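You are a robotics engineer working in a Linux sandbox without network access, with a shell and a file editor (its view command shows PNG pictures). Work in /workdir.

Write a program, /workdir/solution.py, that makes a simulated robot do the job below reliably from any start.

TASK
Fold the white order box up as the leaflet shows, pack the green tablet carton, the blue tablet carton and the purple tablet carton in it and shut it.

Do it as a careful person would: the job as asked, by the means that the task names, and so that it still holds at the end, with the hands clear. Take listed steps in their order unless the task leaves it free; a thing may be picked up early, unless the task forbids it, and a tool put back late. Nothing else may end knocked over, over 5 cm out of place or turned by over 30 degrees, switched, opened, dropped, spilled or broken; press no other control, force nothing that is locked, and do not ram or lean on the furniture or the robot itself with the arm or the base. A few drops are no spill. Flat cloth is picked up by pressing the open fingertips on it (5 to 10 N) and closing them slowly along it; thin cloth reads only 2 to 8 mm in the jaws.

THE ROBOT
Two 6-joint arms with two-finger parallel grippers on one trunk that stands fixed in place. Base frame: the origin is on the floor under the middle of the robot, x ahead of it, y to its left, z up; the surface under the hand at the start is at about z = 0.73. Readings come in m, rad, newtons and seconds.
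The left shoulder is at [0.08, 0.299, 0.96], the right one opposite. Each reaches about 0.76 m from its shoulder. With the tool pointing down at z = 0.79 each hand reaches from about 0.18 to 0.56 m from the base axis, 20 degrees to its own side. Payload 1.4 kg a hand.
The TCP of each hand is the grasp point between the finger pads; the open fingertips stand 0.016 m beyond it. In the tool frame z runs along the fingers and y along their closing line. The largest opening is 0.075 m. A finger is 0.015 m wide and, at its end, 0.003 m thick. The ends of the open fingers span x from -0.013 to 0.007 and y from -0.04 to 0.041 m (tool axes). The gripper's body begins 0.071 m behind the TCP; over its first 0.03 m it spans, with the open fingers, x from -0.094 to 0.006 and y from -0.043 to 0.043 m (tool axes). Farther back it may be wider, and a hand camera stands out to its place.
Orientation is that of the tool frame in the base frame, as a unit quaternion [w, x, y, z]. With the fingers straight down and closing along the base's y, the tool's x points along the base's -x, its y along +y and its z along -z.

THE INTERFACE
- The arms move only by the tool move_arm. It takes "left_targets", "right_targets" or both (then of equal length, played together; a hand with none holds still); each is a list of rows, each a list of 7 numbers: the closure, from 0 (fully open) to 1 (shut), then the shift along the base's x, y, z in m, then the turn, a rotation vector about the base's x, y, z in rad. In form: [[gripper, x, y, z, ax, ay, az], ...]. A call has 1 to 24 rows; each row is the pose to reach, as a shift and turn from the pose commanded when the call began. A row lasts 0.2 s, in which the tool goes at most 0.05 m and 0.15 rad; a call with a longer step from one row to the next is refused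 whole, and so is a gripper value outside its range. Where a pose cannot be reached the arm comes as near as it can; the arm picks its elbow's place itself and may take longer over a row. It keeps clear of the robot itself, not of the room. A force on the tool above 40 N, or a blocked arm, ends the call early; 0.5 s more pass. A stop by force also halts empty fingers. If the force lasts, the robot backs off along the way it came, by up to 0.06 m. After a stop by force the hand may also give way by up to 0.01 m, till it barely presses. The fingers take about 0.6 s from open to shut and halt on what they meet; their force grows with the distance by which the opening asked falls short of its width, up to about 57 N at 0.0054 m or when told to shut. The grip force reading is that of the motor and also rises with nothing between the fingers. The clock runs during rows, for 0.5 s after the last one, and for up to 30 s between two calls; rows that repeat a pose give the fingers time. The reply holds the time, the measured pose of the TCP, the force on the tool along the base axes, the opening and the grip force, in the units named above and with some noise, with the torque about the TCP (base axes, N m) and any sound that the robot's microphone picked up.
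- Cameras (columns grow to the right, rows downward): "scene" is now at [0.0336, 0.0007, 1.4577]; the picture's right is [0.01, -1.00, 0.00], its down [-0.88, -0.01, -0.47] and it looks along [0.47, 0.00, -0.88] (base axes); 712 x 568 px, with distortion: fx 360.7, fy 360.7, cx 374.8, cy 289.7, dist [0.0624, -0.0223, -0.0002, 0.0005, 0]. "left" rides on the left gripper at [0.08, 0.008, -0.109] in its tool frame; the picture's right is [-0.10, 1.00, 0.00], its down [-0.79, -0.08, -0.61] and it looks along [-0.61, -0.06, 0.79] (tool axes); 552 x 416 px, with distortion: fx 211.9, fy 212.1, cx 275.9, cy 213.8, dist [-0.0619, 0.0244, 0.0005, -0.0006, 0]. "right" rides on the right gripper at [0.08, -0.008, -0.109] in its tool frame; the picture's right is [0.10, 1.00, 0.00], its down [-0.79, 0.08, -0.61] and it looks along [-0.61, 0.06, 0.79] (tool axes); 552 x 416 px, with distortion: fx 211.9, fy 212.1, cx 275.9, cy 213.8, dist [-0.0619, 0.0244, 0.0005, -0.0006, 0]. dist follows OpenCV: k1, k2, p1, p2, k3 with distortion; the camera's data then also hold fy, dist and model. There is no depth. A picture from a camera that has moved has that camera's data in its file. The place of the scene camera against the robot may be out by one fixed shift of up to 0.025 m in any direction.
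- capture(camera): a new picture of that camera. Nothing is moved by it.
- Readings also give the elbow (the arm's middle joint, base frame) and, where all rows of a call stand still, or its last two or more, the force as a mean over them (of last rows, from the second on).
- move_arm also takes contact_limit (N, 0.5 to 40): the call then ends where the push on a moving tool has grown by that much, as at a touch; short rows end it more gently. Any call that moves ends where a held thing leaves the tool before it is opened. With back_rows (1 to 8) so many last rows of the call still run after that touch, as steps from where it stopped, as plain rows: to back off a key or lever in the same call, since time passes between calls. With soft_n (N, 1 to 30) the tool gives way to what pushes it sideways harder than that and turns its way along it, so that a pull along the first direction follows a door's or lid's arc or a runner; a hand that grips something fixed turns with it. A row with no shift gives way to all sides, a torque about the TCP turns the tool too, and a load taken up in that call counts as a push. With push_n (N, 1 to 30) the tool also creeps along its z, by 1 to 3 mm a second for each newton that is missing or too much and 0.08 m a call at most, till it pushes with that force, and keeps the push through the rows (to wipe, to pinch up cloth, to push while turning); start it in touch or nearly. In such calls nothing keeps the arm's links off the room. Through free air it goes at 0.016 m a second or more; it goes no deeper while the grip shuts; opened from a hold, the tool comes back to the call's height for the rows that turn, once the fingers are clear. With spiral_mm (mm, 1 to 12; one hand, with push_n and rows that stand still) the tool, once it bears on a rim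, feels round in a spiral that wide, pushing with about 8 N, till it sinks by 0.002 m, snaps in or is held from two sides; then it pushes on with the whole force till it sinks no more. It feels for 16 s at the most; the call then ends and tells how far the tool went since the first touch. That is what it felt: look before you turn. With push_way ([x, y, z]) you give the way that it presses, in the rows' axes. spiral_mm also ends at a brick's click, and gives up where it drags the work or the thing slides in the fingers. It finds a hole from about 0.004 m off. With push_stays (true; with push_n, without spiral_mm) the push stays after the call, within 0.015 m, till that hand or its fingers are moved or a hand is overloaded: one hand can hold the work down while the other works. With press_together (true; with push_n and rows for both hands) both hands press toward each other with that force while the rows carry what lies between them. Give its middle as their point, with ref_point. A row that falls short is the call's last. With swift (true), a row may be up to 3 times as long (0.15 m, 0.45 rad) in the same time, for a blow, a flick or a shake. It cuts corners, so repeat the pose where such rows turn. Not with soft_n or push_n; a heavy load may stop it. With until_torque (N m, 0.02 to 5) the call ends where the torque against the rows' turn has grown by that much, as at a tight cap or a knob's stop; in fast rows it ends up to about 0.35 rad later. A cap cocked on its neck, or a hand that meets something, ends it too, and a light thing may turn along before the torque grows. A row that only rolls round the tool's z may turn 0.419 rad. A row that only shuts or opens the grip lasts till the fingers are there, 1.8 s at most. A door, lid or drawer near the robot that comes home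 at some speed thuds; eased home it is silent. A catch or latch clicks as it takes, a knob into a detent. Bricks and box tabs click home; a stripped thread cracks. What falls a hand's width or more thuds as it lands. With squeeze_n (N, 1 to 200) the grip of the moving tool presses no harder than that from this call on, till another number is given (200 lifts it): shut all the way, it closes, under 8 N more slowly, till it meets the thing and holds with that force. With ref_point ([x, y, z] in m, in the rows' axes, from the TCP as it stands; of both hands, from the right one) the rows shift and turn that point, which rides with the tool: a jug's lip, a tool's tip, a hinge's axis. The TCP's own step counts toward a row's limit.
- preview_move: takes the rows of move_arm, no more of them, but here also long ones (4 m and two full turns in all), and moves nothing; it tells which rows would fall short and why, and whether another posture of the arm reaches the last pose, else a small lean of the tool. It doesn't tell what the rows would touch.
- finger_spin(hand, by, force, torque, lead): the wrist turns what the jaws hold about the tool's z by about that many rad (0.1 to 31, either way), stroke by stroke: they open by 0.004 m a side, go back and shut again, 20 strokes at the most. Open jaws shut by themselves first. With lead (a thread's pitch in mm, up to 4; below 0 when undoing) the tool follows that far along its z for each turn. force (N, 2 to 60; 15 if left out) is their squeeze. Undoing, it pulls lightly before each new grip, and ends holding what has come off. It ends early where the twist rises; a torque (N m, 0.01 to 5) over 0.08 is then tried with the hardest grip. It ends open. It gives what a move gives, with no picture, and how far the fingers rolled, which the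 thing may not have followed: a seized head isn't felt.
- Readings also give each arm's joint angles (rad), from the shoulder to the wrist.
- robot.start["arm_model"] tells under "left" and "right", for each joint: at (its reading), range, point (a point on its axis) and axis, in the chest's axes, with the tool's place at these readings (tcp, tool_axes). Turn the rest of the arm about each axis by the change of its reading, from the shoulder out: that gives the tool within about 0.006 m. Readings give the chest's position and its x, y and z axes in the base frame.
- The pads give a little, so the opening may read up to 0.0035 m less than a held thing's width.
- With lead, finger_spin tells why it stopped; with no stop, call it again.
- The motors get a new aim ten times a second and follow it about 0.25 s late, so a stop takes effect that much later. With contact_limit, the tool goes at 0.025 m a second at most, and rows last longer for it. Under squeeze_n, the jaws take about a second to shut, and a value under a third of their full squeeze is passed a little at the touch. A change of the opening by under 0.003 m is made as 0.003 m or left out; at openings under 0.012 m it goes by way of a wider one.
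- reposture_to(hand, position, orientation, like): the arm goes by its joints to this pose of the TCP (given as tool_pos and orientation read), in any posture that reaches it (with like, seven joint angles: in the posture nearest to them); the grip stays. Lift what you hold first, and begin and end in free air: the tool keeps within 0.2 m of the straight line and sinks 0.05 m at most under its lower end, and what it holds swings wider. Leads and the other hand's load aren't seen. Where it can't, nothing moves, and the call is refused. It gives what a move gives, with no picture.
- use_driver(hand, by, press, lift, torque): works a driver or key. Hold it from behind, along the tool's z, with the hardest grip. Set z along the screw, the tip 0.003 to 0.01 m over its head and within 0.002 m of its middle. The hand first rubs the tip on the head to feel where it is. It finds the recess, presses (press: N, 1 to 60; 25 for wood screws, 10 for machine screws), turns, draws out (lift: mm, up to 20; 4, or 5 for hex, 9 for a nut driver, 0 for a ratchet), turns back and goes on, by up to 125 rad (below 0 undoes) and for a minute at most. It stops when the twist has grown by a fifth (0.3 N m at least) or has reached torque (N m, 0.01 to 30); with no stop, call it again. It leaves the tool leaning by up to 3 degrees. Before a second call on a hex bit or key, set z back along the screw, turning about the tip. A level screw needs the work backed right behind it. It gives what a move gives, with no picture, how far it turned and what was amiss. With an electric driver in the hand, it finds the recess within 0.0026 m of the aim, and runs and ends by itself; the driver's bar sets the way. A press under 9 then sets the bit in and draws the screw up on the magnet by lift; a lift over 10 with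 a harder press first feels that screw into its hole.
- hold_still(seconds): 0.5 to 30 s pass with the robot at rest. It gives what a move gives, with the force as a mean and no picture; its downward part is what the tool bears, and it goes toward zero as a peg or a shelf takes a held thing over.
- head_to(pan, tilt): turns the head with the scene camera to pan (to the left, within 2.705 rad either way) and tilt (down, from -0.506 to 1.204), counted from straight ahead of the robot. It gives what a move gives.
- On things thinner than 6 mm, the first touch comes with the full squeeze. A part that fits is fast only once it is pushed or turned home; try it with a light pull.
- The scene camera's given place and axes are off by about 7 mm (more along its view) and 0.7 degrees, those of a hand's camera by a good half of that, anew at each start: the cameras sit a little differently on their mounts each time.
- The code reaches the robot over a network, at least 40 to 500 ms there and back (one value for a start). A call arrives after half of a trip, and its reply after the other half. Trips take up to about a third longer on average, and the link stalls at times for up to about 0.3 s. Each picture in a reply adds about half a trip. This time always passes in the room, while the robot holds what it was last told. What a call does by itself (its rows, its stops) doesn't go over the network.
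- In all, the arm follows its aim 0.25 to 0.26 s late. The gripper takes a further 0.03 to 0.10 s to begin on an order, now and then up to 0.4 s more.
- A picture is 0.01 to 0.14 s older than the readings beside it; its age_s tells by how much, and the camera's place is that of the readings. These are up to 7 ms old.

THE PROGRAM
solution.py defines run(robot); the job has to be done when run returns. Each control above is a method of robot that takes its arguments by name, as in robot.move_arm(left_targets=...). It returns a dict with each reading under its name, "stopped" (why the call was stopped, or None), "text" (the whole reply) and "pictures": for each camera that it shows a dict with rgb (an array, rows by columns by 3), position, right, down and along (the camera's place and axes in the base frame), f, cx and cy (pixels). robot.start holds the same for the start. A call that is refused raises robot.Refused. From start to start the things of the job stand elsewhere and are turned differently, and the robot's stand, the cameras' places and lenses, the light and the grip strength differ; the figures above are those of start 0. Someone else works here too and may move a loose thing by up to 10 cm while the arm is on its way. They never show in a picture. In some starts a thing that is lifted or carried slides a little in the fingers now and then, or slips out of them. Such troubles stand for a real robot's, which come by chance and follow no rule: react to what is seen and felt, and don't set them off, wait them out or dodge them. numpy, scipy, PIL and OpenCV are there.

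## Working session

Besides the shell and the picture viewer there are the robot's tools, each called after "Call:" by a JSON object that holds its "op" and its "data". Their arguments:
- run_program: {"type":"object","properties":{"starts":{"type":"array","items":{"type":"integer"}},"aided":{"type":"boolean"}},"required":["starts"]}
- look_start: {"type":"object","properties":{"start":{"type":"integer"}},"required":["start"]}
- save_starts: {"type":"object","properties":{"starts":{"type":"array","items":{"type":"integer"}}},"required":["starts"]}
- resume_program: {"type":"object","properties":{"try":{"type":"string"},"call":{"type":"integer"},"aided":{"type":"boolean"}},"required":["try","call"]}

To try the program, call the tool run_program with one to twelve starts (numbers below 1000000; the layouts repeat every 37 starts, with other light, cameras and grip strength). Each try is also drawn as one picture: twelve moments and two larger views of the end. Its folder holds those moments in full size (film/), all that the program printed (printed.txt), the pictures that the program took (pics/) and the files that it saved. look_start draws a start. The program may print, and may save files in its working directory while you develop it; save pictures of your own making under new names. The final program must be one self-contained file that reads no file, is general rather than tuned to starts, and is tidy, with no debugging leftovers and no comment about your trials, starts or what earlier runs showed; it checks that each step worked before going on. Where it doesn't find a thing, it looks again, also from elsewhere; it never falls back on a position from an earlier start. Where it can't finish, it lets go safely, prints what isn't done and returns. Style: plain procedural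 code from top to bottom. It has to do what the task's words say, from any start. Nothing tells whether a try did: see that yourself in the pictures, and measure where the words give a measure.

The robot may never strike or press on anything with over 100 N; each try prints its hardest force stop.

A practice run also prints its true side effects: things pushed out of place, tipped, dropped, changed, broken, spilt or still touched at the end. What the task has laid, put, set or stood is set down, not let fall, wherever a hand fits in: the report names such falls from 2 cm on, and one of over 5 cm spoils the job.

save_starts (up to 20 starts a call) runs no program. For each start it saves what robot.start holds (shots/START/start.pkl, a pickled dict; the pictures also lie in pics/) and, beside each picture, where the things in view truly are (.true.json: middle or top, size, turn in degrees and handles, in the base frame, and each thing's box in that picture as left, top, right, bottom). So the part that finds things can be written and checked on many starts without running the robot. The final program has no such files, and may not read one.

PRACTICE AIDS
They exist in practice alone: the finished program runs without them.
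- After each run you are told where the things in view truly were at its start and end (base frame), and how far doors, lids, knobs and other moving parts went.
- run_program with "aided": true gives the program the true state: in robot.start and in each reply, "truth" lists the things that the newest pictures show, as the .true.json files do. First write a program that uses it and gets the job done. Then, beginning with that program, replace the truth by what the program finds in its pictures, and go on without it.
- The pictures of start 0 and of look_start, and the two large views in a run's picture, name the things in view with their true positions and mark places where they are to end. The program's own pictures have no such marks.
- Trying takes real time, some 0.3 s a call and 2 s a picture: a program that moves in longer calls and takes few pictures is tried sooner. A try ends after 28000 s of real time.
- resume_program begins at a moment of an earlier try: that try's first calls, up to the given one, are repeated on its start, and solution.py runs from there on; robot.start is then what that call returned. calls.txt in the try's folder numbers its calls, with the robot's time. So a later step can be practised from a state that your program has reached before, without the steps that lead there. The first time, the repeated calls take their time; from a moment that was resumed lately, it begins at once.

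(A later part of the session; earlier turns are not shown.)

Call:
{"op": "run_program", "data": {"starts": [7], "aided": true}}

```text
start 7: the program ran to its end; ended at 12 s after 16 calls; force stops 0; side effects: none; picture: runs/003_start7/film.png
truly, at the start (base frame, m): white order box middle [0.4, -0.059, 0.731], turned -88.0 degrees; green tablet carton middle [0.267, 0.171, 0.738], turned 113.0 degrees; white order box inside top [0.401, -0.059, 0.733], turned -88.0 degrees; blue tablet carton middle [0.428, 0.13, 0.738], turned 142.0 degrees; purple tablet carton middle [0.371, -0.259, 0.738], turned 173.0 degrees; white order box right front ear middle [0.324, -0.168, 0.731], turned to -0.0 degrees (shut 90.0, open 0.0); white order box right side middle [0.403, -0.166, 0.731], turned to -0.0 degrees (shut 90.0, open 0.0); white order box front wall middle [0.323, -0.061, 0.731], turned to -0.0 degrees (shut 90.0, open 0.0); white order box right back ear middle [0.48, -0.163, 0.731], turned to 0.0 degrees (shut 90.0, open 0.0); white order box wall top middle [0.299, -0.062, 0.731], turned to -0.0 degrees (shut 90.0, open 0.0); white order box inner wall middle [0.275, -0.063, 0.731], turned to -0.0 degrees (shut 90.0, open 0.0); white order box back wall middle [0.477, -0.056, 0.731], turned to -0.0 degrees (shut 90.0, open 0.0); white order box right lid wing middle [0.554, -0.151, 0.731], turned to 0.0 degrees (shut 90.0, open 0.0); white order box left front ear middle [0.318, 0.045, 0.732], turned to -0.0 degrees (shut 90.0, open 0.0); white order box left side middle [0.396, 0.048, 0.731], turned to -0.0 degrees (shut 90.0, open 0.0); white order box lid middle [0.549, -0.054, 0.732], turned to 0.0 degrees (shut 90.0, open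 0.0)
truly, at the end (base frame, m): white order box middle [0.4, -0.059, 0.731], turned -88.0 degrees; green tablet carton middle [0.267, 0.171, 0.738], turned 113.0 degrees; white order box inside top [0.401, -0.059, 0.733], turned -88.0 degrees; blue tablet carton middle [0.428, 0.13, 0.738], turned 142.0 degrees; purple tablet carton middle [0.371, -0.259, 0.738], turned 173.0 degrees; white order box lid middle [0.549, -0.054, 0.732], turned to 0.0 degrees (shut 90.0, open 0.0); white order box lid flap middle [0.617, -0.052, 0.732], turned to -0.0 degrees (shut 90.0, open 0.0); leaflet middle [0.742, -0.047, 0.863], turned -77.0 degrees; white order box left lid wing middle [0.548, 0.043, 0.732], turned to 0.0 degrees (shut 90.0, open 0.0); white order box back wall middle [0.477, -0.056, 0.731], turned to -0.0 degrees (shut 90.0, open 0.0); white order box right lid wing middle [0.554, -0.151, 0.731], turned to 0.0 degrees (shut 90.0, open 0.0); white order box left back ear middle [0.473, 0.05, 0.731], turned to 0.0 degrees (shut 90.0, open 0.0); white order box right back ear middle [0.48, -0.163, 0.731], turned to 0.0 degrees (shut 90.0, open 0.0); white order box left side middle [0.396, 0.048, 0.731], turned to -0.0 degrees (shut 90.0, open 0.0); white order box right side middle [0.403, -0.166, 0.731], turned to -0.0 degrees (shut 90.0, open 0.0); white order box front wall middle [0.323, -0.061, 0.731], turned to -0.0 degrees (shut 90.0, open 0.0)
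truly, parts that move: white order box right front ear turns from 90 (shut) to 0 (open) degrees: -0 at the start, -0 to -0 on the way, -0 at the end; white order box right side turns from 90 (shut) to 0 (open) degrees: -0 at the start, -0 to -0 on the way, -0 at the end; white order box front wall turns from 90 (shut) to 0 (open) degrees: -0 at the start, -0 to -0 on the way, -0 at the end; white order box right back ear turns from 90 (shut) to 0 (open) degrees: 0 at the start, 0 to 0 on the way, 0 at the end; white order box wall top turns from 90 (shut) to 0 (open) degrees: -0 at the start, -0 to -0 on the way, -0 at the end; white order box inner wall turns from 90 (shut) to 0 (open) degrees: -0 at the start, -0 to -0 on the way, -0 at the end; white order box back wall turns from 90 (shut) to 0 (open) degrees: -0 at the start, -0 to -0 on the way, -0 at the end; white order box right lid wing turns from 90 (shut) to 0 (open) degrees: 0 at the start, 0 to 0 on the way, 0 at the end
ntre': [0.428, 0.13, 0.738], 'size': [0.072, 0.04, 0.017], 'yaw': 142.0, 'tilt': 0, 'foot_top_z': [0.73, 0.747]}, {'name': 'purple tablet carton', 'centre': [0.371, -0.259, 0.738], 'size': [0.072, 0.04, 0.017], 'yaw': 173.0, 'tilt': 0, 'foot_top_z': [0.73, 0.747]}, {'name': 'white order box lid', 'centre': [0.549, -0.054, 0.732], 'moves': 'turns', 'axis': [0.03, -1.0, 0.0], 'pivot': [0.497, -0.056, 0.731], 'now': 0.0, 'shut_open': [90.0, 0.0]}, {'name': 'white order box lid flap', 'centre': [0.617, -0.052, 0.732], 'handles': [[0.625, -0.052, 0.732]], 'moves': 'turns', 'axis': [0.03, -1.0, 0.0], 'pivot': [0.6, -0.052, 0.732], 'now': -0.0, 'shut_open': [90.0, 0.0]}, {'name': 'leaflet', 'centre': [0.742, -0.047, 0.863], 'size': [0.42, 0.193, 0.265], 'yaw': -77.0, 'tilt': 0, 'foot_top_z': [0.73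, 0.995]}, {'name': 'white order box left lid wing', 'centre': [0.548, 0.043, 0.732], 'handles': [[0.557, 0.053, 0.732]], 'moves': 'turns', 'axis': [1.0, 0.03, 0.0], 'pivot': [0.546, 0.028, 0.732], 'now': 0.0, 'shut_open': [90.0, 0.0]}, {'name': 'white order box back wall', 'centre': [0.477, -0.056, 0.731], 'moves': 'turns', 'axis': [0.03, -1.0, 0.0], 'pivot': [0.456, -0.057, 0.731], 'now': -0.0, 'shut_open': [90.0, 0.0]}, {'name': 'white order box right lid wing', 'centre': [0.554, -0.151, 0.731], 'handles': [[0.564, -0.161, 0.731]], 'moves': 'turns', 'axis': [-1.0, -0.03, 0.0], 'pivot': [0.552, -0.136, 0.731], 'now': 0.0, 'shut_open': [90.0, 0.0]}, {'name': 'white order box left back ear', 'centre': [0.473, 0.05, 0.731], 'handles': [[0.49, 0.042, 0.731]], 'moves': 'turns', 'axis': [0.03, -1.0, 0.0], 'pivot': [0.45, 0.05, 0.731], 'now': 0.0, 'shut_open': [90.0, 0.0]}, {'name': 'white order box right back ear', 'centre': [0.48, -0.163, 0.731], 'handles': [[0.497, -0.159, 0.731]], 'moves': 'turns', 'axis': [0.03, -1.0, 0.0], 'pivot': [0.456, -0.165, 0.731], 'now': 0.0, 'shut_open': [90.0, 0.0]}, {'name': 'white order box left side', 'centre': [0.396, 0.048, 0.731], 'moves': 'turns', 'axis': [1.0, 0.03, 0.0], 'pivot': [0.397, 0.028, 0.731], 'now': -0.0, 'shut_open': [90.0, 0.0]}, {'name': 'white order box right side', 'centre': [0.403, -0.166, 0.731], 'moves': 'turns', 'axis': [-1.0, -0.03, 0.0], 'pivot': [0.403, -0.145, 0.731], 'now': -0.0, 'shut_open': [90.0, 0.0]}, {'name': 'white order box front wall', 'centre': [0.323, -0.061, 0.731], 'moves': 'turns', 'axis': [-0.03, 1.0, 0.0], 'pivot': [0.343, -0.061, 0.731], 'now': -0.0, 'shut_open': [90.0, 0.0]}], 'pictures': {}}
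```

```bash
cd /workdir; ls runs/003_start7 runs/003_start7/pics runs/003_start7/film| tr '\n' ' '; cat runs/003_start7/calls.txt | cut -c1-200; cut -c1-250 runs/003_start7/printed.txt | grep -v -E "joint|elbow|chest|head" | head -60; python3 -c "
import cv2,glob,numpy as np
f=sorted(glob.glob('runs/003_start7/pics/*right.png'))
print(f)
ims=[cv2.imread(x) for x in f][-6:]
cv2.imwrite('pics/ov.png',np.vstack([np.hstack(ims[:3]),np.hstack(ims[3:])]))
"
```

```text
runs/003_start7: calls.txt film film.png pics printed.txt solution.py  runs/003_start7/film: 00_0s.png 01_0s.png 02_3s.png 03_3s.png 04_3s.png 05_3s.png 06_8s.png 07_8s.png 08_8s.png 09_8s.png 10_12s.png 11_12s.png  runs/003_start7/pics: 000_left.json 000_left.png 000_right.json 000_right.png 000_scene.json 000_scene.png 003_scene.json 003_scene.png 005_right.json 005_right.png 007_right.json 007_right.png 010_right.json 010_right.png 012_right.json 012_right.png 014_right.json 014_right.png 016_right.json 016_right.png 1 1.2 s move_arm
2 2.5 s move_arm
3 2.6 s capture
4 4.8 s move_arm
5 4.9 s capture
6 6.1 s move_arm
7 6.2 s capture
8 7.9 s move_arm
9 8.0 s capture
10 9.4 s move_arm
11 9.4 s capture
12 10.5 s move_arm
13 10.6 s capture
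14 11.6 s move_arm
15 11.7 s capture
16 11.8 s preview_move
t: 1.2
left_tool_pos: [0.2977, 0.3552, 0.9492]
left_orientation: [-0.011, 0.014, 1.0, -0.002]
left_contact_force: [1.6, 0.3, 1.0]
left_ft_torque: [0.02, 0.02, -0.02]
left_grip_width: 0.0749
left_grasp_force: 0.2
right_tool_pos: [0.3501, -0.1805, 0.9405]
right_orientation: [0.0, -0.003, 1.0, 0.006]
right_contact_force: [-0.4, -0.4, -0.1]
right_ft_torque: [0.02, 0.0, 0.03]
right_grip_width: 0.0749
right_grasp_force: 0.0
t: 2.5
left_tool_pos: [0.3017, 0.3545, 0.9487]
left_orientation: [-0.004, 0.003, 1.0, 0.0]
left_contact_force: [1.8, -1.0, 0.4]
left_ft_torque: [0.03, -0.01, -0.05]
left_grip_width: 0.0749
left_grasp_force: 0.0
right_tool_pos: [0.3062, -0.3511, 0.9497]
right_orientation: [-0.003, 0.016, 1.0, 0.003]
right_contact_force: [2.7, -0.4, 0.5]
right_ft_torque: [0.02, -0.02, -0.02]
right_grip_width: 0.0749
right_grasp_force: 0.1
taken
t: 4.8
left_tool_pos: [0.3016, 0.3545, 0.9486]
left_orientation: [-0.004, 0.003, 1.0, 0.0]
left_contact_force: [1.5, -0.4, 0.6]
left_ft_torque: [0.01, 0.01, -0.01]
left_grip_width: 0.0749
left_grasp_force: 0.0
right_tool_pos: [0.3954, -0.0438, 0.8522]
right_orientation: [0.013, -0.027, 0.999, 0.011]
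right_contact_force: [-2.6, -1.7, -1.6]
right_ft_torque: [-0.03, -0.02, 0.01]
right_grip_width: 0.0749
right_grasp_force: 0.0
t: 6.1
left_tool_pos: [0.3016, 0.3545, 0.9486]
left_orientation: [-0.004, 0.003, 1.0, 0.0]
left_contact_force: [1.8, 0.5, 0.4]
left_ft_torque: [0.05, 0.02, -0.01]
left_grip_width: 0.0749
left_grasp_force: 0.2
right_tool_pos: [0.2935, -0.0593, 0.8243]
right_orientation: [-0.03, 0.001, 0.999, -0.026]
right_contact_force: [2.0, 1.6, -0.4]
right_ft_torque: [-0.01, -0.01, -0.01]
right_grip_width: 0.0749
right_grasp_force: 0.1
t: 7.9
left_tool_pos: [0.3015, 0.3544, 0.9485]
left_orientation: [-0.004, 0.003, 1.0, 0.0]
left_contact_force: [1.7, 0.3, 0.1]
left_ft_torque: [0.0, 0.01, -0.04]
left_grip_width: 0.0749
left_grasp_force: 0.2
['runs/003_start7/pics/000_right.png', 'runs/003_start7/pics/005_right.png', 'runs/003_start7/pics/007_right.png', 'runs/003_start7/pics/010_right.png', 'runs/003_start7/pics/012_right.png', 'runs/003_start7/pics/014_right.png', 'runs/003_start7/pics/016_right.png']
```

View /workdir/pics/ov.png

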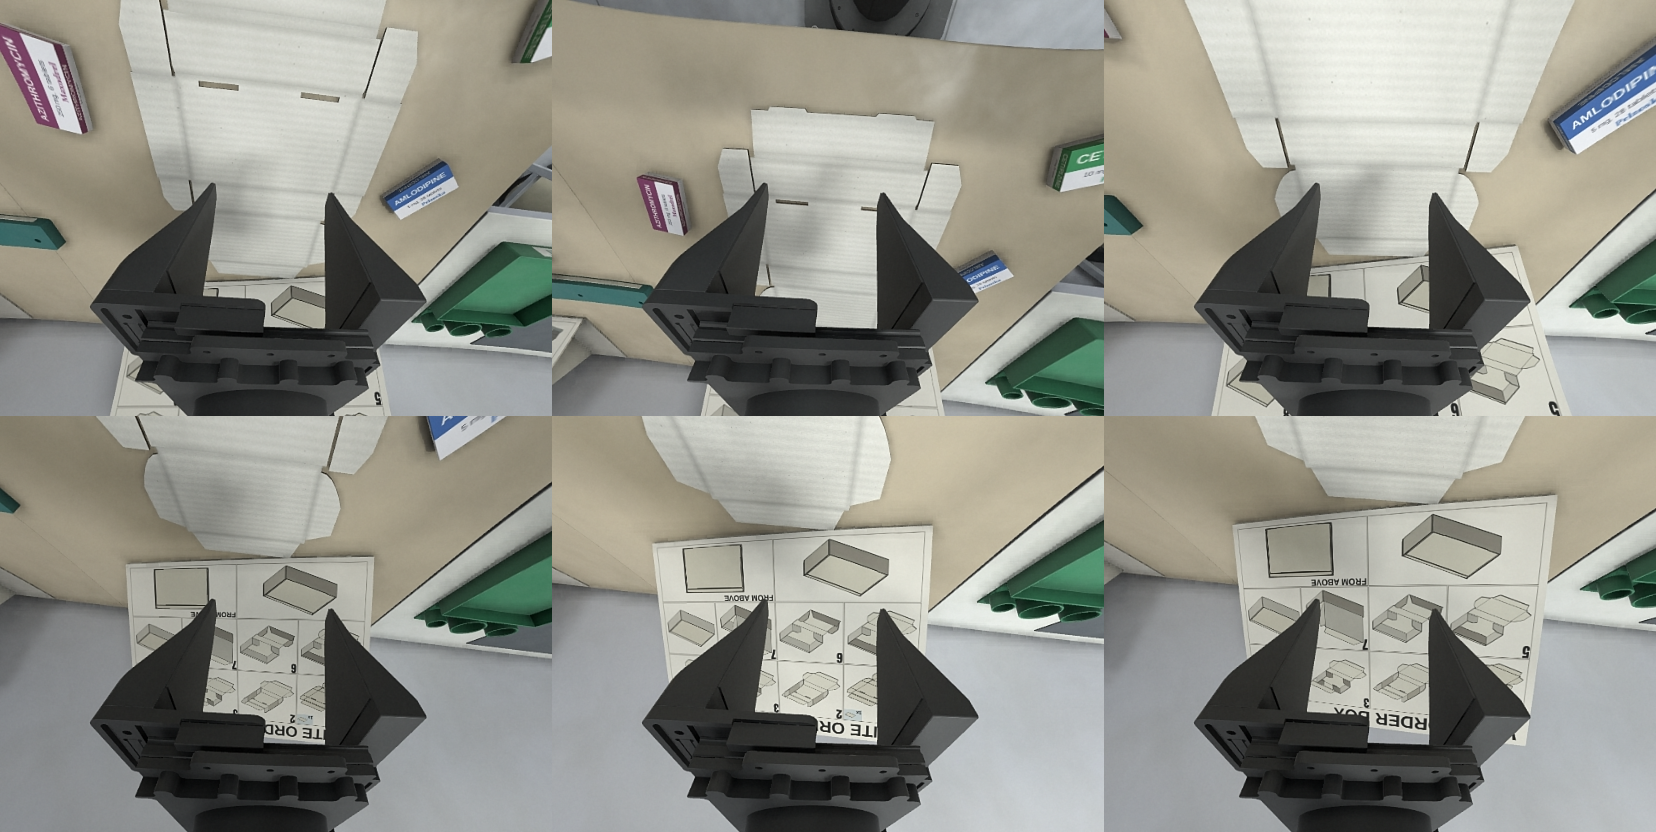

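```bash
cd /workdir; cat > solution.py <<'EOF'
import numpy as np, cv2
from scipy.spatial.transform import Rotation as Rot
def st(r,h):
    q=r[h+'_orientation']; return np.array(r[h+'_tool_pos']),Rot.from_quat([q[1],q[2],q[3],q[0]])
def go(robot,r,h,p,R,g=0):
    p0,R0=st(r,h); d=np.array(p)-p0; rv=(R*R0.inv()).as_rotvec()
    n=int(max(np.linalg.norm(d)/0.045,np.linalg.norm(rv)/0.14))+1
    rows=[[g,*(d*(i+1)/n),*(rv*(i+1)/n)] for i in range(n)]
    r=robot.move_arm(**{h+'_targets':rows}); return r
def run(robot):
    r=robot.start
    D=Rot.from_quat([0,1,0,0])
    r=go(robot,r,'left',[0.3,0.35,0.95],D)
    r=go(robot,r,'right',[0.3,-0.35,0.95],D)
    robot.capture(camera='scene')
    P=Rot.from_rotvec([0,0,0.22])*Rot.from_rotvec([0,-1.45,0])*D
    r=go(robot,r,'right',[0.6,-0.05,1.0],P)
    robot.capture(camera='right')
    for p in [[0.68,0.05,1.01],[0.71,-0.04,1.01],[0.73,-0.13,1.01],[0.71,-0.14,0.96],[0.69,-0.05,0.96],[0.665,0.04,0.96]]:
        r=go(robot,r,'right',p,P)
        robot.capture(camera='right')
    r=go(robot,r,'right',[0.45,-0.05,0.95],D)
    for p in [[0.40,-0.05,0.90],[0.5,-0.05,0.90],[0.58,-0.05,0.90]]:
        r=go(robot,r,'right',p,Rot.from_rotvec([0,-0.3,0])*D,1)
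        robot.capture(camera='right')
EOF
```

```text
(no output)
```

Call:
{"op": "run_program", "data": {"starts": [7]}}

```text
start 7: the program ran to its end; ended at 19 s after 24 calls; force stops 0; side effects: none; picture: runs/004_start7/film.png
truly, at the start (base frame, m): white order box middle [0.4, -0.059, 0.731], turned -88.0 degrees; green tablet carton middle [0.267, 0.171, 0.738], turned 113.0 degrees; white order box inside top [0.401, -0.059, 0.733], turned -88.0 degrees; blue tablet carton middle [0.428, 0.13, 0.738], turned 142.0 degrees; purple tablet carton middle [0.371, -0.259, 0.738], turned 173.0 degrees; white order box right front ear middle [0.324, -0.168, 0.731], turned to -0.0 degrees (shut 90.0, open 0.0); white order box right side middle [0.403, -0.166, 0.731], turned to -0.0 degrees (shut 90.0, open 0.0); white order box front wall middle [0.323, -0.061, 0.731], turned to -0.0 degrees (shut 90.0, open 0.0); white order box right back ear middle [0.48, -0.163, 0.731], turned to 0.0 degrees (shut 90.0, open 0.0); white order box wall top middle [0.299, -0.062, 0.731], turned to -0.0 degrees (shut 90.0, open 0.0); white order box inner wall middle [0.275, -0.063, 0.731], turned to -0.0 degrees (shut 90.0, open 0.0); white order box back wall middle [0.477, -0.056, 0.731], turned to -0.0 degrees (shut 90.0, open 0.0); white order box right lid wing middle [0.554, -0.151, 0.731], turned to 0.0 degrees (shut 90.0, open 0.0); white order box left front ear middle [0.318, 0.045, 0.732], turned to -0.0 degrees (shut 90.0, open 0.0); white order box left side middle [0.396, 0.048, 0.731], turned to -0.0 degrees (shut 90.0, open 0.0); white order box lid middle [0.549, -0.054, 0.732], turned to 0.0 degrees (shut 90.0, open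 0.0)
truly, at the end (base frame, m): white order box middle [0.4, -0.059, 0.731], turned -88.0 degrees; green tablet carton middle [0.267, 0.171, 0.738], turned 113.0 degrees; white order box inside top [0.401, -0.059, 0.733], turned -88.0 degrees; blue tablet carton middle [0.428, 0.13, 0.738], turned 142.0 degrees; purple tablet carton middle [0.371, -0.259, 0.738], turned 173.0 degrees; white order box lid middle [0.549, -0.054, 0.732], turned to 0.0 degrees (shut 90.0, open 0.0); white order box back wall middle [0.477, -0.056, 0.731], turned to -0.0 degrees (shut 90.0, open 0.0); white order box lid flap middle [0.617, -0.052, 0.732], turned to -0.0 degrees (shut 90.0, open 0.0); white order box left lid wing middle [0.548, 0.043, 0.732], turned to 0.0 degrees (shut 90.0, open 0.0); white order box right lid wing middle [0.554, -0.151, 0.731], turned to 0.0 degrees (shut 90.0, open 0.0); white order box left back ear middle [0.473, 0.05, 0.731], turned to 0.0 degrees (shut 90.0, open 0.0); white order box right back ear middle [0.48, -0.163, 0.731], turned to 0.0 degrees (shut 90.0, open 0.0); leaflet middle [0.742, -0.047, 0.863], turned -77.0 degrees; white order box left side middle [0.396, 0.048, 0.731], turned to -0.0 degrees (shut 90.0, open 0.0); white order box right side middle [0.403, -0.166, 0.731], turned to -0.0 degrees (shut 90.0, open 0.0); white order box front wall middle [0.323, -0.061, 0.731], turned to -0.0 degrees (shut 90.0, open 0.0)
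truly, parts that move: white order box right front ear turns from 90 (shut) to 0 (open) degrees: -0 at the start, -0 to -0 on the way, -0 at the end; white order box right side turns from 90 (shut) to 0 (open) degrees: -0 at the start, -0 to -0 on the way, -0 at the end; white order box front wall turns from 90 (shut) to 0 (open) degrees: -0 at the start, -0 to -0 on the way, -0 at the end; white order box right back ear turns from 90 (shut) to 0 (open) degrees: 0 at the start, 0 to 0 on the way, 0 at the end; white order box wall top turns from 90 (shut) to 0 (open) degrees: -0 at the start, -0 to -0 on the way, -0 at the end; white order box inner wall turns from 90 (shut) to 0 (open) degrees: -0 at the start, -0 to -0 on the way, -0 at the end; white order box back wall turns from 90 (shut) to 0 (open) degrees: -0 at the start, -0 to -0 on the way, -0 at the end; white order box right lid wing turns from 90 (shut) to 0 (open) degrees: 0 at the start, 0 to 0 on the way, 0 at the end
```

```bash
cd /workdir; cat > geo.py <<'EOF'
import numpy as np, cv2, json
def loadpic(path):
    c=json.load(open(path.replace('.png','.json')))
    c={k:(np.array(v) if isinstance(v,list) else v) for k,v in c.items()}
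    c['rgb']=cv2.imread(path)[:,:,::-1].copy(); return c
def project(c,P):
    P=np.asarray(P,float); d=P-c['position']
    z=d@c['along']; x=(d@c['right'])/z; y=(d@c['down'])/z
    k1,k2,p1,p2,k3=c['dist']; r2=x*x+y*y; s=1+k1*r2+k2*r2*r2+k3*r2**3
    u=x*s+2*p1*x*y+p2*(r2+2*x*x); v=y*s+p1*(r2+2*y*y)+2*p2*x*y
    return np.stack([c['f']*u+c['cx'],c['fy']*v+c['cy']],-1)
def rectify(c,o,ex,ey,w,h,res):
    X,Y=np.meshgrid(np.arange(int(w/res))*res,np.arange(int(h/res))*res)
    P=np.asarray(o)+X[...,None]*np.asarray(ex)+Y[...,None]*np.asarray(ey)
    uv=project(c,P).astype(np.float32)
    return cv2.remap(c['rgb'],uv[...,0],uv[...,1],cv2.INTER_CUBIC)
EOF
python3 -c "
from geo import *
import glob
f=sorted(glob.glob('runs/004_start7/pics/*right.png'));print(f)
a=np.radians(-77);ex=np.array([np.cos(a),np.sin(a),0]);fw=np.array([-np.sin(a),np.cos(a),0])
up=fw*0.193+[0,0,0.265];up/=np.linalg.norm(up)
o=np.array([0.742,-0.047,0.863])-ex*0.22+up*0.17
ims=[rectify(loadpic(x),o,ex,-up,0.44,0.24,0.0005) for x in f[1:8]]
cv2.imwrite('pics/ov.png',np.vstack([np.hstack(ims[1:3]),np.hstack(ims[3:5]),np.hstack(ims[5:7])])[:,:,::-1])
"
```

```text
['runs/004_start7/pics/000_right.png', 'runs/004_start7/pics/005_right.png', 'runs/004_start7/pics/007_right.png', 'runs/004_start7/pics/010_right.png', 'runs/004_start7/pics/012_right.png', 'runs/004_start7/pics/014_right.png', 'runs/004_start7/pics/016_right.png', 'runs/004_start7/pics/018_right.png', 'runs/004_start7/pics/022_right.png', 'runs/004_start7/pics/024_right.png', 'runs/004_start7/pics/026_right.png']
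```

View /workdir/pics/ov.png

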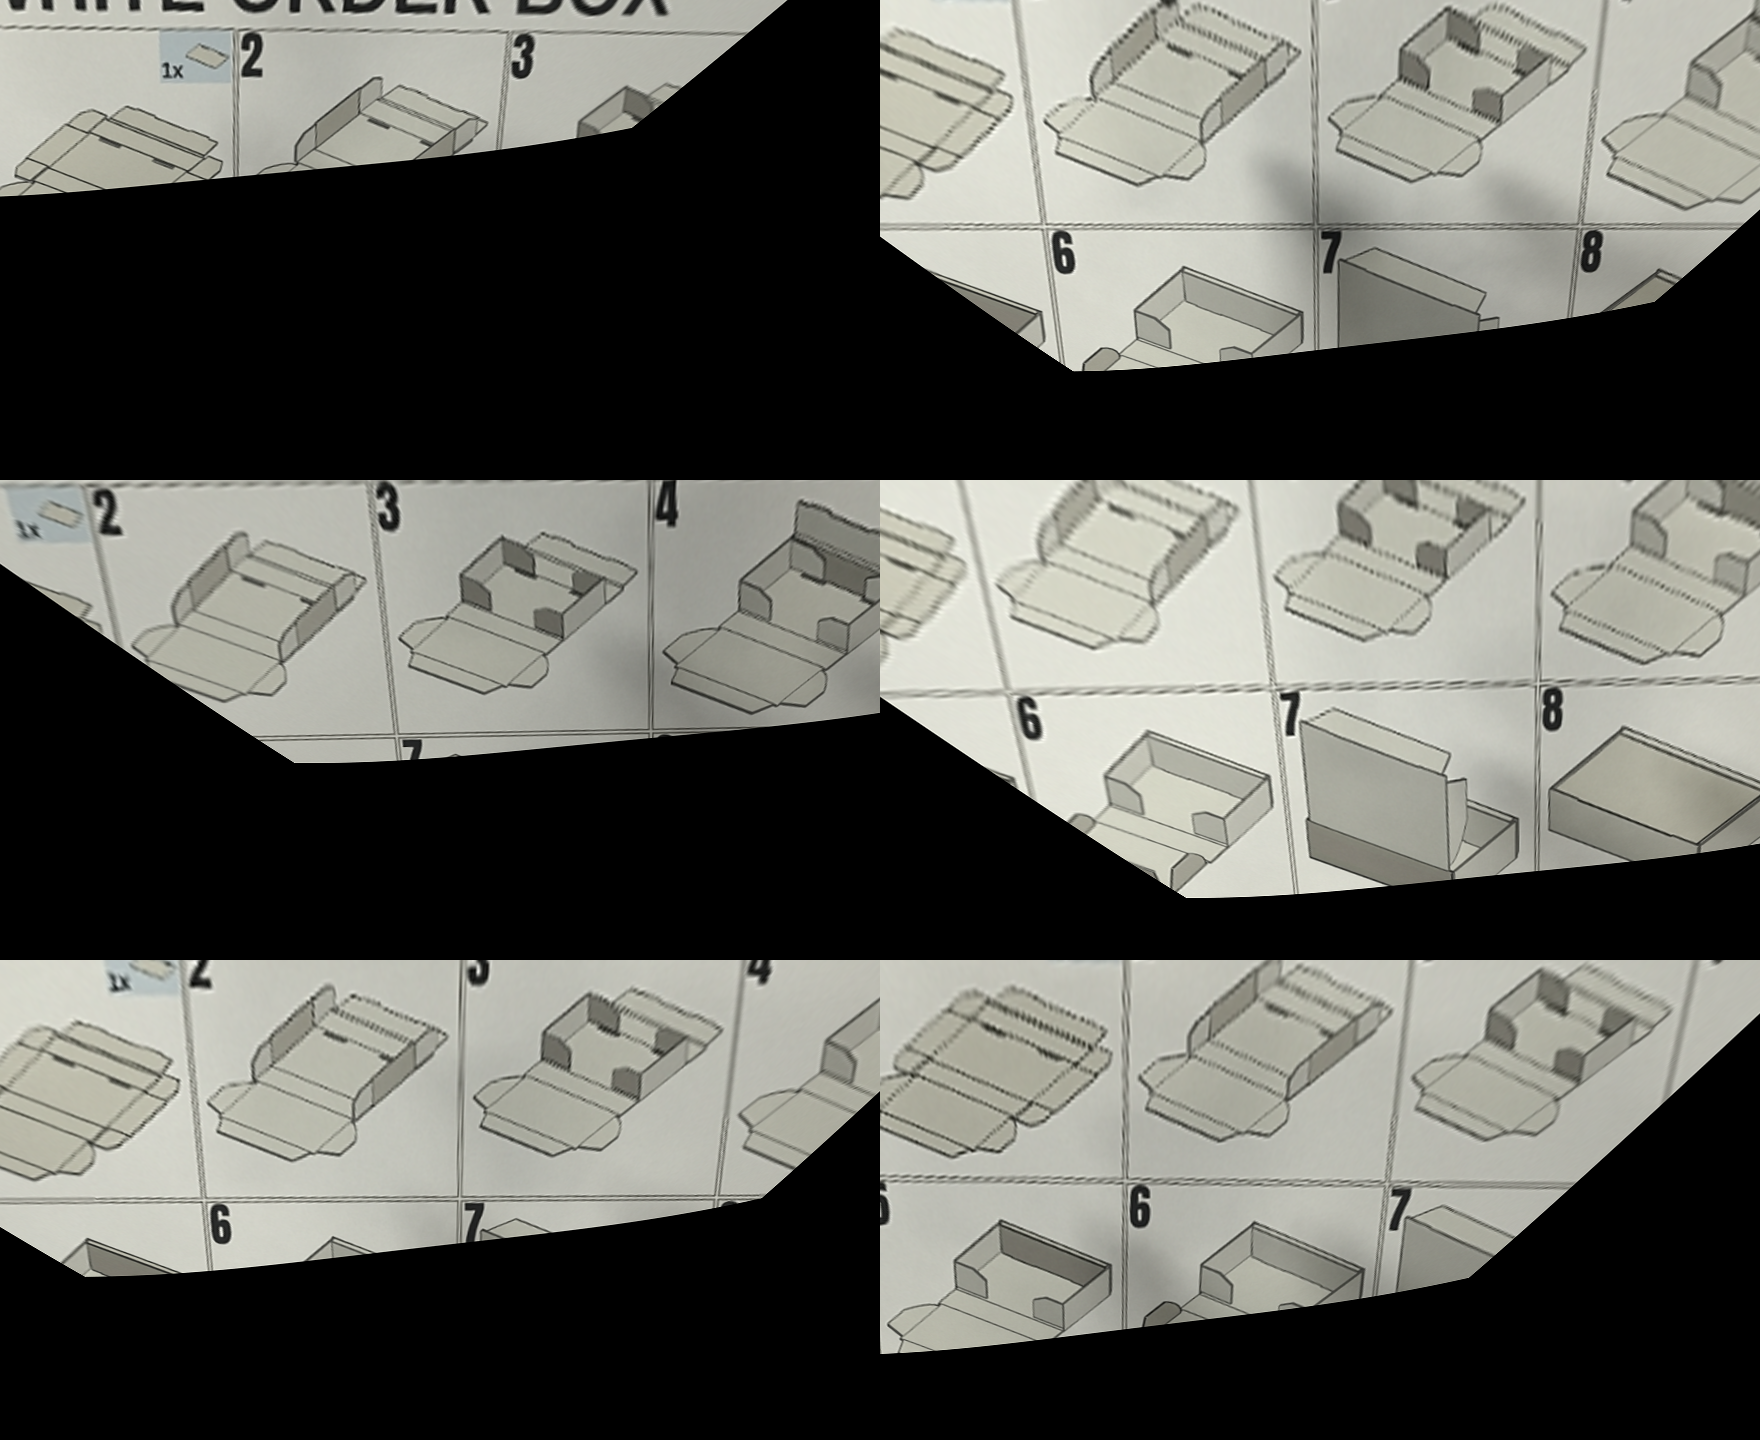

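```bash
cd /workdir; python3 -c "
from geo import *
a=np.radians(-88);ex=np.array([np.cos(a),np.sin(a),0]);ey=np.array([-np.sin(a),np.cos(a),0])
o=np.array([0.4,-0.059,0.733])-ex*0.15+ey*0.25
fs=['runs/004_start7/pics/003_scene.png','runs/004_start7/pics/022_right.png','runs/004_start7/pics/026_right.png']
ims=[rectify(loadpic(x),o,ex,-ey,0.3,0.42,0.0005) for x in fs]
cv2.imwrite('pics/ov.png',np.hstack(ims)[:,:,::-1])
"
```

```text
(no output)
```

View /workdir/pics/ov.png

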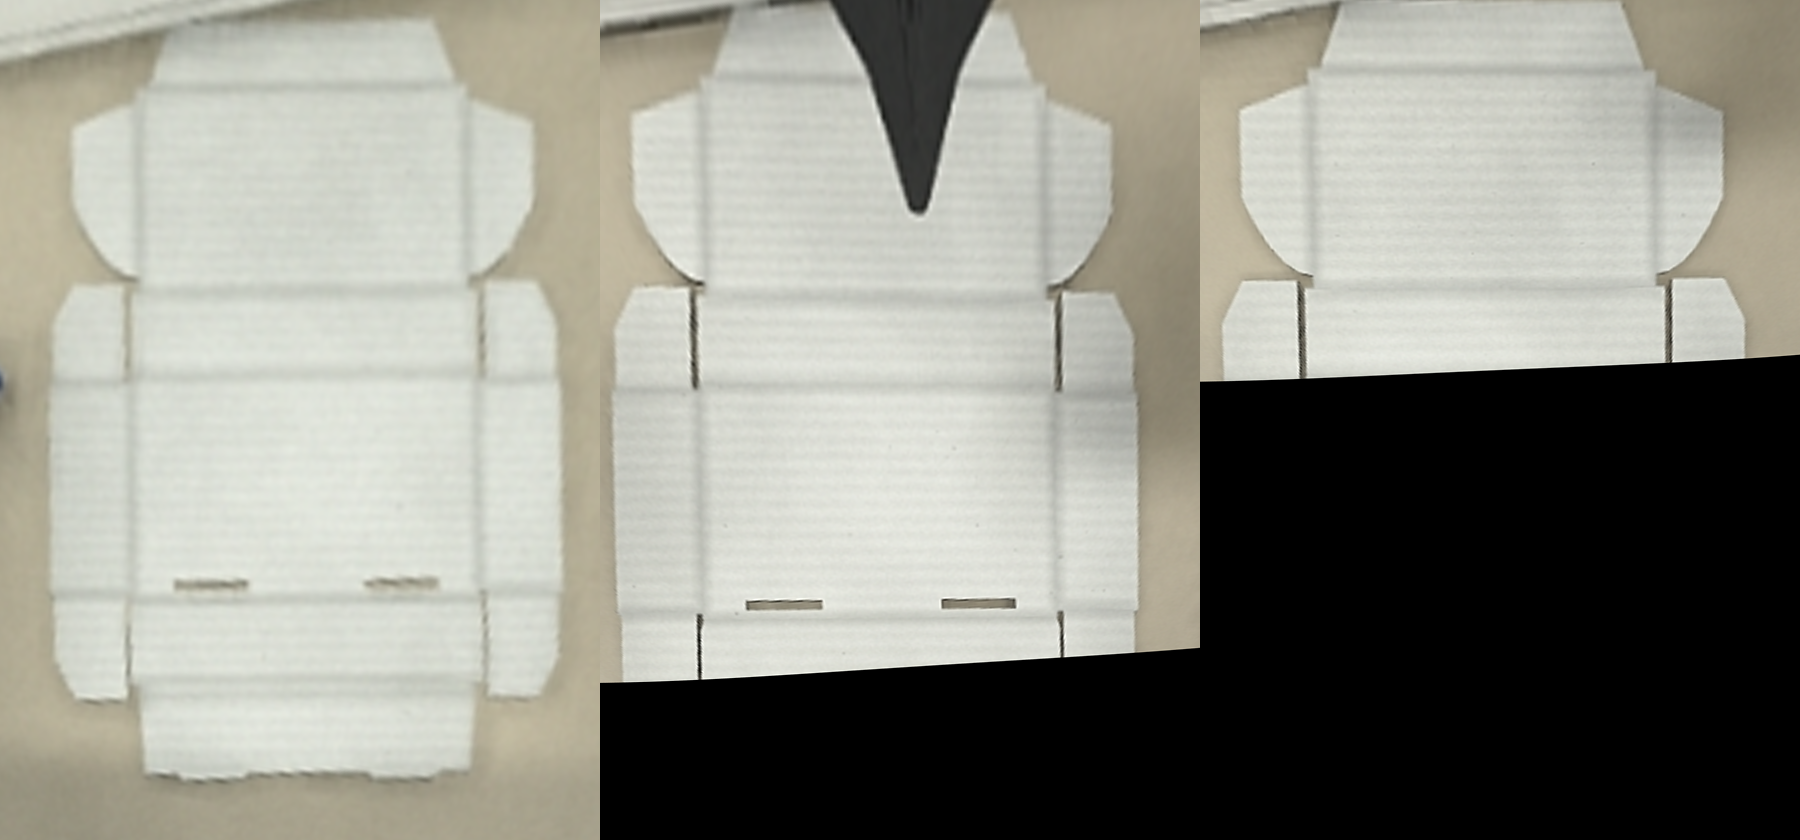

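View /workdir/runs/004_start7/film.png

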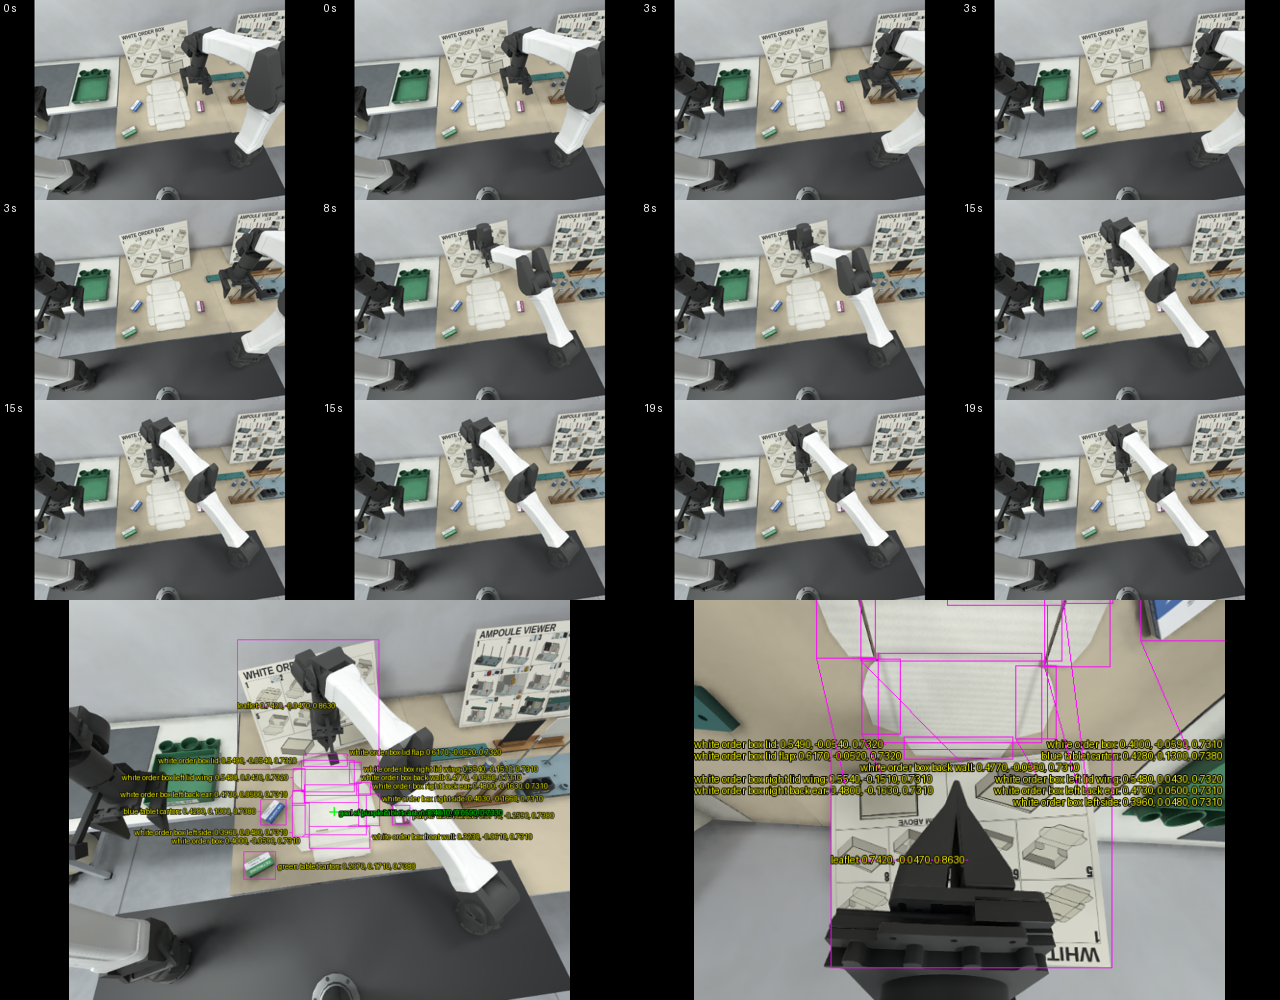

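```bash
cd /workdir; ls -la --time-style=full-iso runs/004_start7 runs/003_start7 | grep -E "solution|film.png"
cat > lib0.py <<'EOF'
import numpy as np, cv2, pickle, time
from scipy.spatial.transform import Rotation as Rot
np.set_printoptions(precision=4,suppress=True,linewidth=200)
LOG=[]; OUT=open('log.txt','w')
def log(*a): print(*a,file=OUT,flush=True)
class S: pass
def pose(r,h):
    q=r[h+'_orientation']; return np.array(r[h+'_tool_pos']),Rot.from_quat([q[1],q[2],q[3],q[0]]).as_matrix()
def rv(v): return Rot.from_rotvec(v).as_matrix()
def lg(R): return Rot.from_matrix(R).as_rotvec()
DOWN=np.diag([-1.,1,-1])
def init(robot):
    S.robot=robot; S.r=robot.start; S.truth={}
    S.cmd={h:pose(S.r,h) for h in('left','right')}; S.g={h:float(np.clip(1-S.r[h+'_grip_width']/0.075,0,1)) for h in S.cmd}
    note(S.r,'start')
def note(r,what):
    if 'left_tool_pos' in r: S.r=r
    for t in r.get('truth',[]) or []: S.truth[t['name'].replace('white order box','').strip() or 'box']=t
    LOG.append(dict(what=what,cmd=dict(S.cmd),**{k:v for k,v in r.items() if k not in('pictures',)}))
def save(): pickle.dump(LOG,open('log.pkl','wb'))
def path(left=None,right=None,step=0.04,astep=0.13,**kw):
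    P={h:w for h,w in(('left',left),('right',right)) if w}
    rows={h:[] for h in P}; cur={h:(*S.cmd[h],S.g[h]) for h in P}
    for i in range(len(next(iter(P.values())))):
        nx={h:tuple(cur[h][j] if j>=len(P[h][i]) or P[h][i][j] is None else P[h][i][j] for j in range(3)) for h in P}
        n=max(int(max(np.linalg.norm(nx[h][0]-cur[h][0])/step,np.linalg.norm(lg(nx[h][1]@cur[h][1].T))/astep)-1e-9)+1 for h in P)
        for h in P:
            w=lg(nx[h][1]@cur[h][1].T)
            for k in range(1,n+1): rows[h].append((cur[h][0]+(nx[h][0]-cur[h][0])*k/n,rv(w*k/n)@cur[h][1],nx[h][2]))
        cur=nx
    N=len(next(iter(rows.values())))
    for a in range(0,N,24):
        args={h+'_targets':[[float(g),*map(float,p-S.cmd[h][0]),*map(float,lg(R@S.cmd[h][1].T))] for p,R,g in rows[h][a:a+24]] for h in P}
        r=S.robot.move_arm(**args,**kw)
        for h in P:
            p,R,g=rows[h][a:a+24][-1]; S.g[h]=g
            S.cmd[h]=pose(r,h) if r['stopped'] else (np.array(p),R)
        note(r,('move',kw))
        extra=[l for l in r['text'].split('\n') if not l.startswith(('t:','left_','right_','chest','head'))]
        if r['stopped'] or extra: log('   STOP',r['stopped'],extra)
        if r['stopped']: break
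    return r
def go(h,p=None,R=None,g=None,**kw): return path(**{h:[(None if p is None else np.array(p,float),R,g)]},**kw)
def rel(h,d,**kw): return go(h,S.cmd[h][0]+d,**kw)
def settle(h,p,R,n=2):
    for i in range(n):
        q,Q=pose(S.r,h); go(h,S.cmd[h][0]+p-q,R@Q.T@S.cmd[h][1])
def cap(c='scene'):
    r=S.robot.capture(camera=c); note(r,'cap'); return r['pictures'][c]
def show(h,tag=''):
    p,R=pose(S.r,h); log(tag,h[0],'t',S.r['t'],'p',p,'cmd-p',((S.cmd[h][0]-p)*1000).round(1),'rot',np.degrees(lg(S.cmd[h][1]@R.T)).round(1),'F',S.r[h+'_contact_force'],'w',S.r[h+'_grip_width'])
AB={'right side':'Rs','left side':'Ls','right front ear':'Rfe','left front ear':'Lfe','right back ear':'Rbe','left back ear':'Lbe','front wall':'fw','wall top':'wt','inner wall':'iw','back wall':'bw','lid':'lid','right lid wing':'Rw','left lid wing':'Lw','lid flap':'fl'}
def state(tag=''):
    b=S.truth['box']; log(tag,'box',b['centre'],b['yaw'],b.get('tilt'),' '.join(f"{a}={S.truth[n]['now']:.0f}" for n,a in AB.items() if n in S.truth and abs(S.truth[n]['now'])>0.5))
def boxframe():
    b=S.truth['box']; a=np.radians(b['yaw']); return np.array([*b['centre'][:2],0.73]),rv([0,0,a])
def B(x,y,z):
    c,R=boxframe(); return c+R@np.array([x,y,z])/1000
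def tool(z,x):
    z=np.array(z,float); z/=np.linalg.norm(z); x=np.array(x,float); x-=z*(x@z); x/=np.linalg.norm(x)
    return np.stack([x,np.cross(z,x),z],1)
def TB(z,x): return boxframe()[1]@tool(z,x)
TIP=np.array([0,0,0.016])
def tcp(p,R,off=TIP): return p-R@off
EOF
cat > e1.py <<'EOF'
def run(robot):
    init(robot)
    try: main()
    finally: save()
def main():
    path(left=[(np.array([0.3,0.3,0.92]),DOWN,1)],right=[(np.array([0.35,-0.3,0.92]),DOWN,1)]); cap(); state()
    s=np.sin(np.radians(30));c=np.cos(np.radians(30))
    RL=TB([s,0,-c],[0,-1,0]); RR=TB([-s,0,-c],[0,-1,0])
    go('left',tcp(B(-30,0,30),RL),RL); show('left'); settle('left',tcp(B(-30,0,20),RL),RL); show('left')
    for i in range(9):
        rel('left',[0,0,-0.004]); show('left','dn')
    cap('left')
    go('right',tcp(B(145,0,30),RR),RR); show('right'); settle('right',tcp(B(145,0,20),RR),RR); show('right')
    for i in range(8):
        rel('right',[0,0,-0.004]); show('right','dn')
    cap('right');cap(); state()
    for i in range(8):
        rel('right',[0,0.004,0]); show('right','in'); state()
    cap('right');cap(); state()
    for i in range(10):
        rel('right',[0,0.002,0.004]); show('right','up'); cap('right'); state()
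    for i in range(6):
        rel('right',[0,0.008,0.0]); show('right','in'); cap('right'); state()
    rel('right',[0,-0.06,0.0]);cap(); state()
EOF
cat lib0.py e1.py > solution.py
```

```text
-rw-r--r-- 1 agent agent 911536 1970-01-01 00:00:00.000000000 +0000 film.png
-rw-r--r-- 1 agent agent   1323 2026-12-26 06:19:22.395783933 +0000 solution.py
-rw-r--r-- 1 agent agent 1000255 1970-01-01 00:00:00.000000000 +0000 film.png
-rw-r--r-- 1 agent agent    1201 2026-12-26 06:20:29.262178649 +0000 solution.py
```

Call:
{"op": "run_program", "data": {"starts": [7], "aided": true}}

```text
start 7: the program ran to its end; ended at 44 s after 72 calls; force stops 0; side effects: order box is still touched; picture: runs/005_start7/film.png
truly, at the start (base frame, m): white order box middle [0.4, -0.059, 0.731], turned -88.0 degrees; green tablet carton middle [0.267, 0.171, 0.738], turned 113.0 degrees; white order box inside top [0.401, -0.059, 0.733], turned -88.0 degrees; blue tablet carton middle [0.428, 0.13, 0.738], turned 142.0 degrees; purple tablet carton middle [0.371, -0.259, 0.738], turned 173.0 degrees; white order box right front ear middle [0.324, -0.168, 0.731], turned to -0.0 degrees (shut 90.0, open 0.0); white order box right side middle [0.403, -0.166, 0.731], turned to -0.0 degrees (shut 90.0, open 0.0); white order box front wall middle [0.323, -0.061, 0.731], turned to -0.0 degrees (shut 90.0, open 0.0); white order box right back ear middle [0.48, -0.163, 0.731], turned to 0.0 degrees (shut 90.0, open 0.0); white order box wall top middle [0.299, -0.062, 0.731], turned to -0.0 degrees (shut 90.0, open 0.0); white order box inner wall middle [0.275, -0.063, 0.731], turned to -0.0 degrees (shut 90.0, open 0.0); white order box back wall middle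 [0.477, -0.056, 0.731], turned to -0.0 degrees (shut 90.0, open 0.0); white order box right lid wing middle [0.554, -0.151, 0.731], turned to 0.0 degrees (shut 90.0, open 0.0); white order box left front ear middle [0.318, 0.045, 0.732], turned to -0.0 degrees (shut 90.0, open 0.0); white order box left side middle [0.396, 0.048, 0.731], turned to -0.0 degrees (shut 90.0, open 0.0); white order box lid middle [0.549, -0.054, 0.732], turned to 0.0 degrees (shut 90.0, open 0.0)
truly, at the end (base frame, m): white order box middle [0.402, -0.07, 0.731], turned -89.0 degrees; green tablet carton middle [0.267, 0.171, 0.738], turned 113.0 degrees; white order box inside top [0.404, -0.07, 0.733], turned -89.0 degrees; blue tablet carton middle [0.428, 0.13, 0.738], turned 142.0 degrees; purple tablet carton middle [0.371, -0.259, 0.738], turned 173.0 degrees; white order box right side middle [0.405, -0.178, 0.731], turned to 0.0 degrees (shut 90.0, open 0.0); white order box left side middle [0.4, 0.037, 0.732], turned to 0.0 degrees (shut 90.0, open 0.0); white order box right front ear middle [0.326, -0.179, 0.732], turned to 0.1 degrees (shut 90.0, open 0.0); white order box right back ear middle [0.481, -0.175, 0.732], turned to 0.1 degrees (shut 90.0, open 0.0); white order box back wall middle [0.48, -0.069, 0.731], turned to 0.0 degrees (shut 90.0, open 0.0); white order box front wall middle [0.325, -0.072, 0.731], turned to 0.0 degrees (shut 90.0, open 0.0); white order box left back ear middle [0.476, 0.038, 0.732], turned to 0.0 degrees (shut 90.0, open 0.0); white order box left front ear middle [0.321, 0.035, 0.732], turned to -0.0 degrees (shut 90.0, open 0.0); white order box wall top middle [0.301, -0.073, 0.732], turned to -0.0 degrees (shut 90.0, open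 0.0); white order box inner wall middle [0.278, -0.073, 0.732], turned to -0.0 degrees (shut 90.0, open 0.0); white order box lid middle [0.552, -0.067, 0.732], turned to -0.0 degrees (shut 90.0, open 0.0)
truly, parts that move: white order box right front ear turns from 90 (shut) to 0 (open) degrees: -0 at the start, -0 to 0.1 on the way, 0.1 at the end; white order box right side turns from 90 (shut) to 0 (open) degrees: -0 at the start, -0 to -0 on the way, 0 at the end; white order box front wall turns from 90 (shut) to 0 (open) degrees: -0 at the start, -0 to -0 on the way, 0 at the end; white order box right back ear turns from 90 (shut) to 0 (open) degrees: 0 at the start, 0 to 0.1 on the way, 0.1 at the end; white order box wall top turns from 90 (shut) to 0 (open) degrees: -0 at the start, -0 to -0 on the way, -0 at the end; white order box inner wall turns from 90 (shut) to 0 (open) degrees: -0 at the start, -0 to -0 on the way, -0 at the end; white order box back wall turns from 90 (shut) to 0 (open) degrees: -0 at the start, -0 to -0 on the way, 0 at the end; white order box right lid wing turns from 90 (shut) to 0 (open) degrees: 0 at the start, 0 to 0 on the way, -0 at the end
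```

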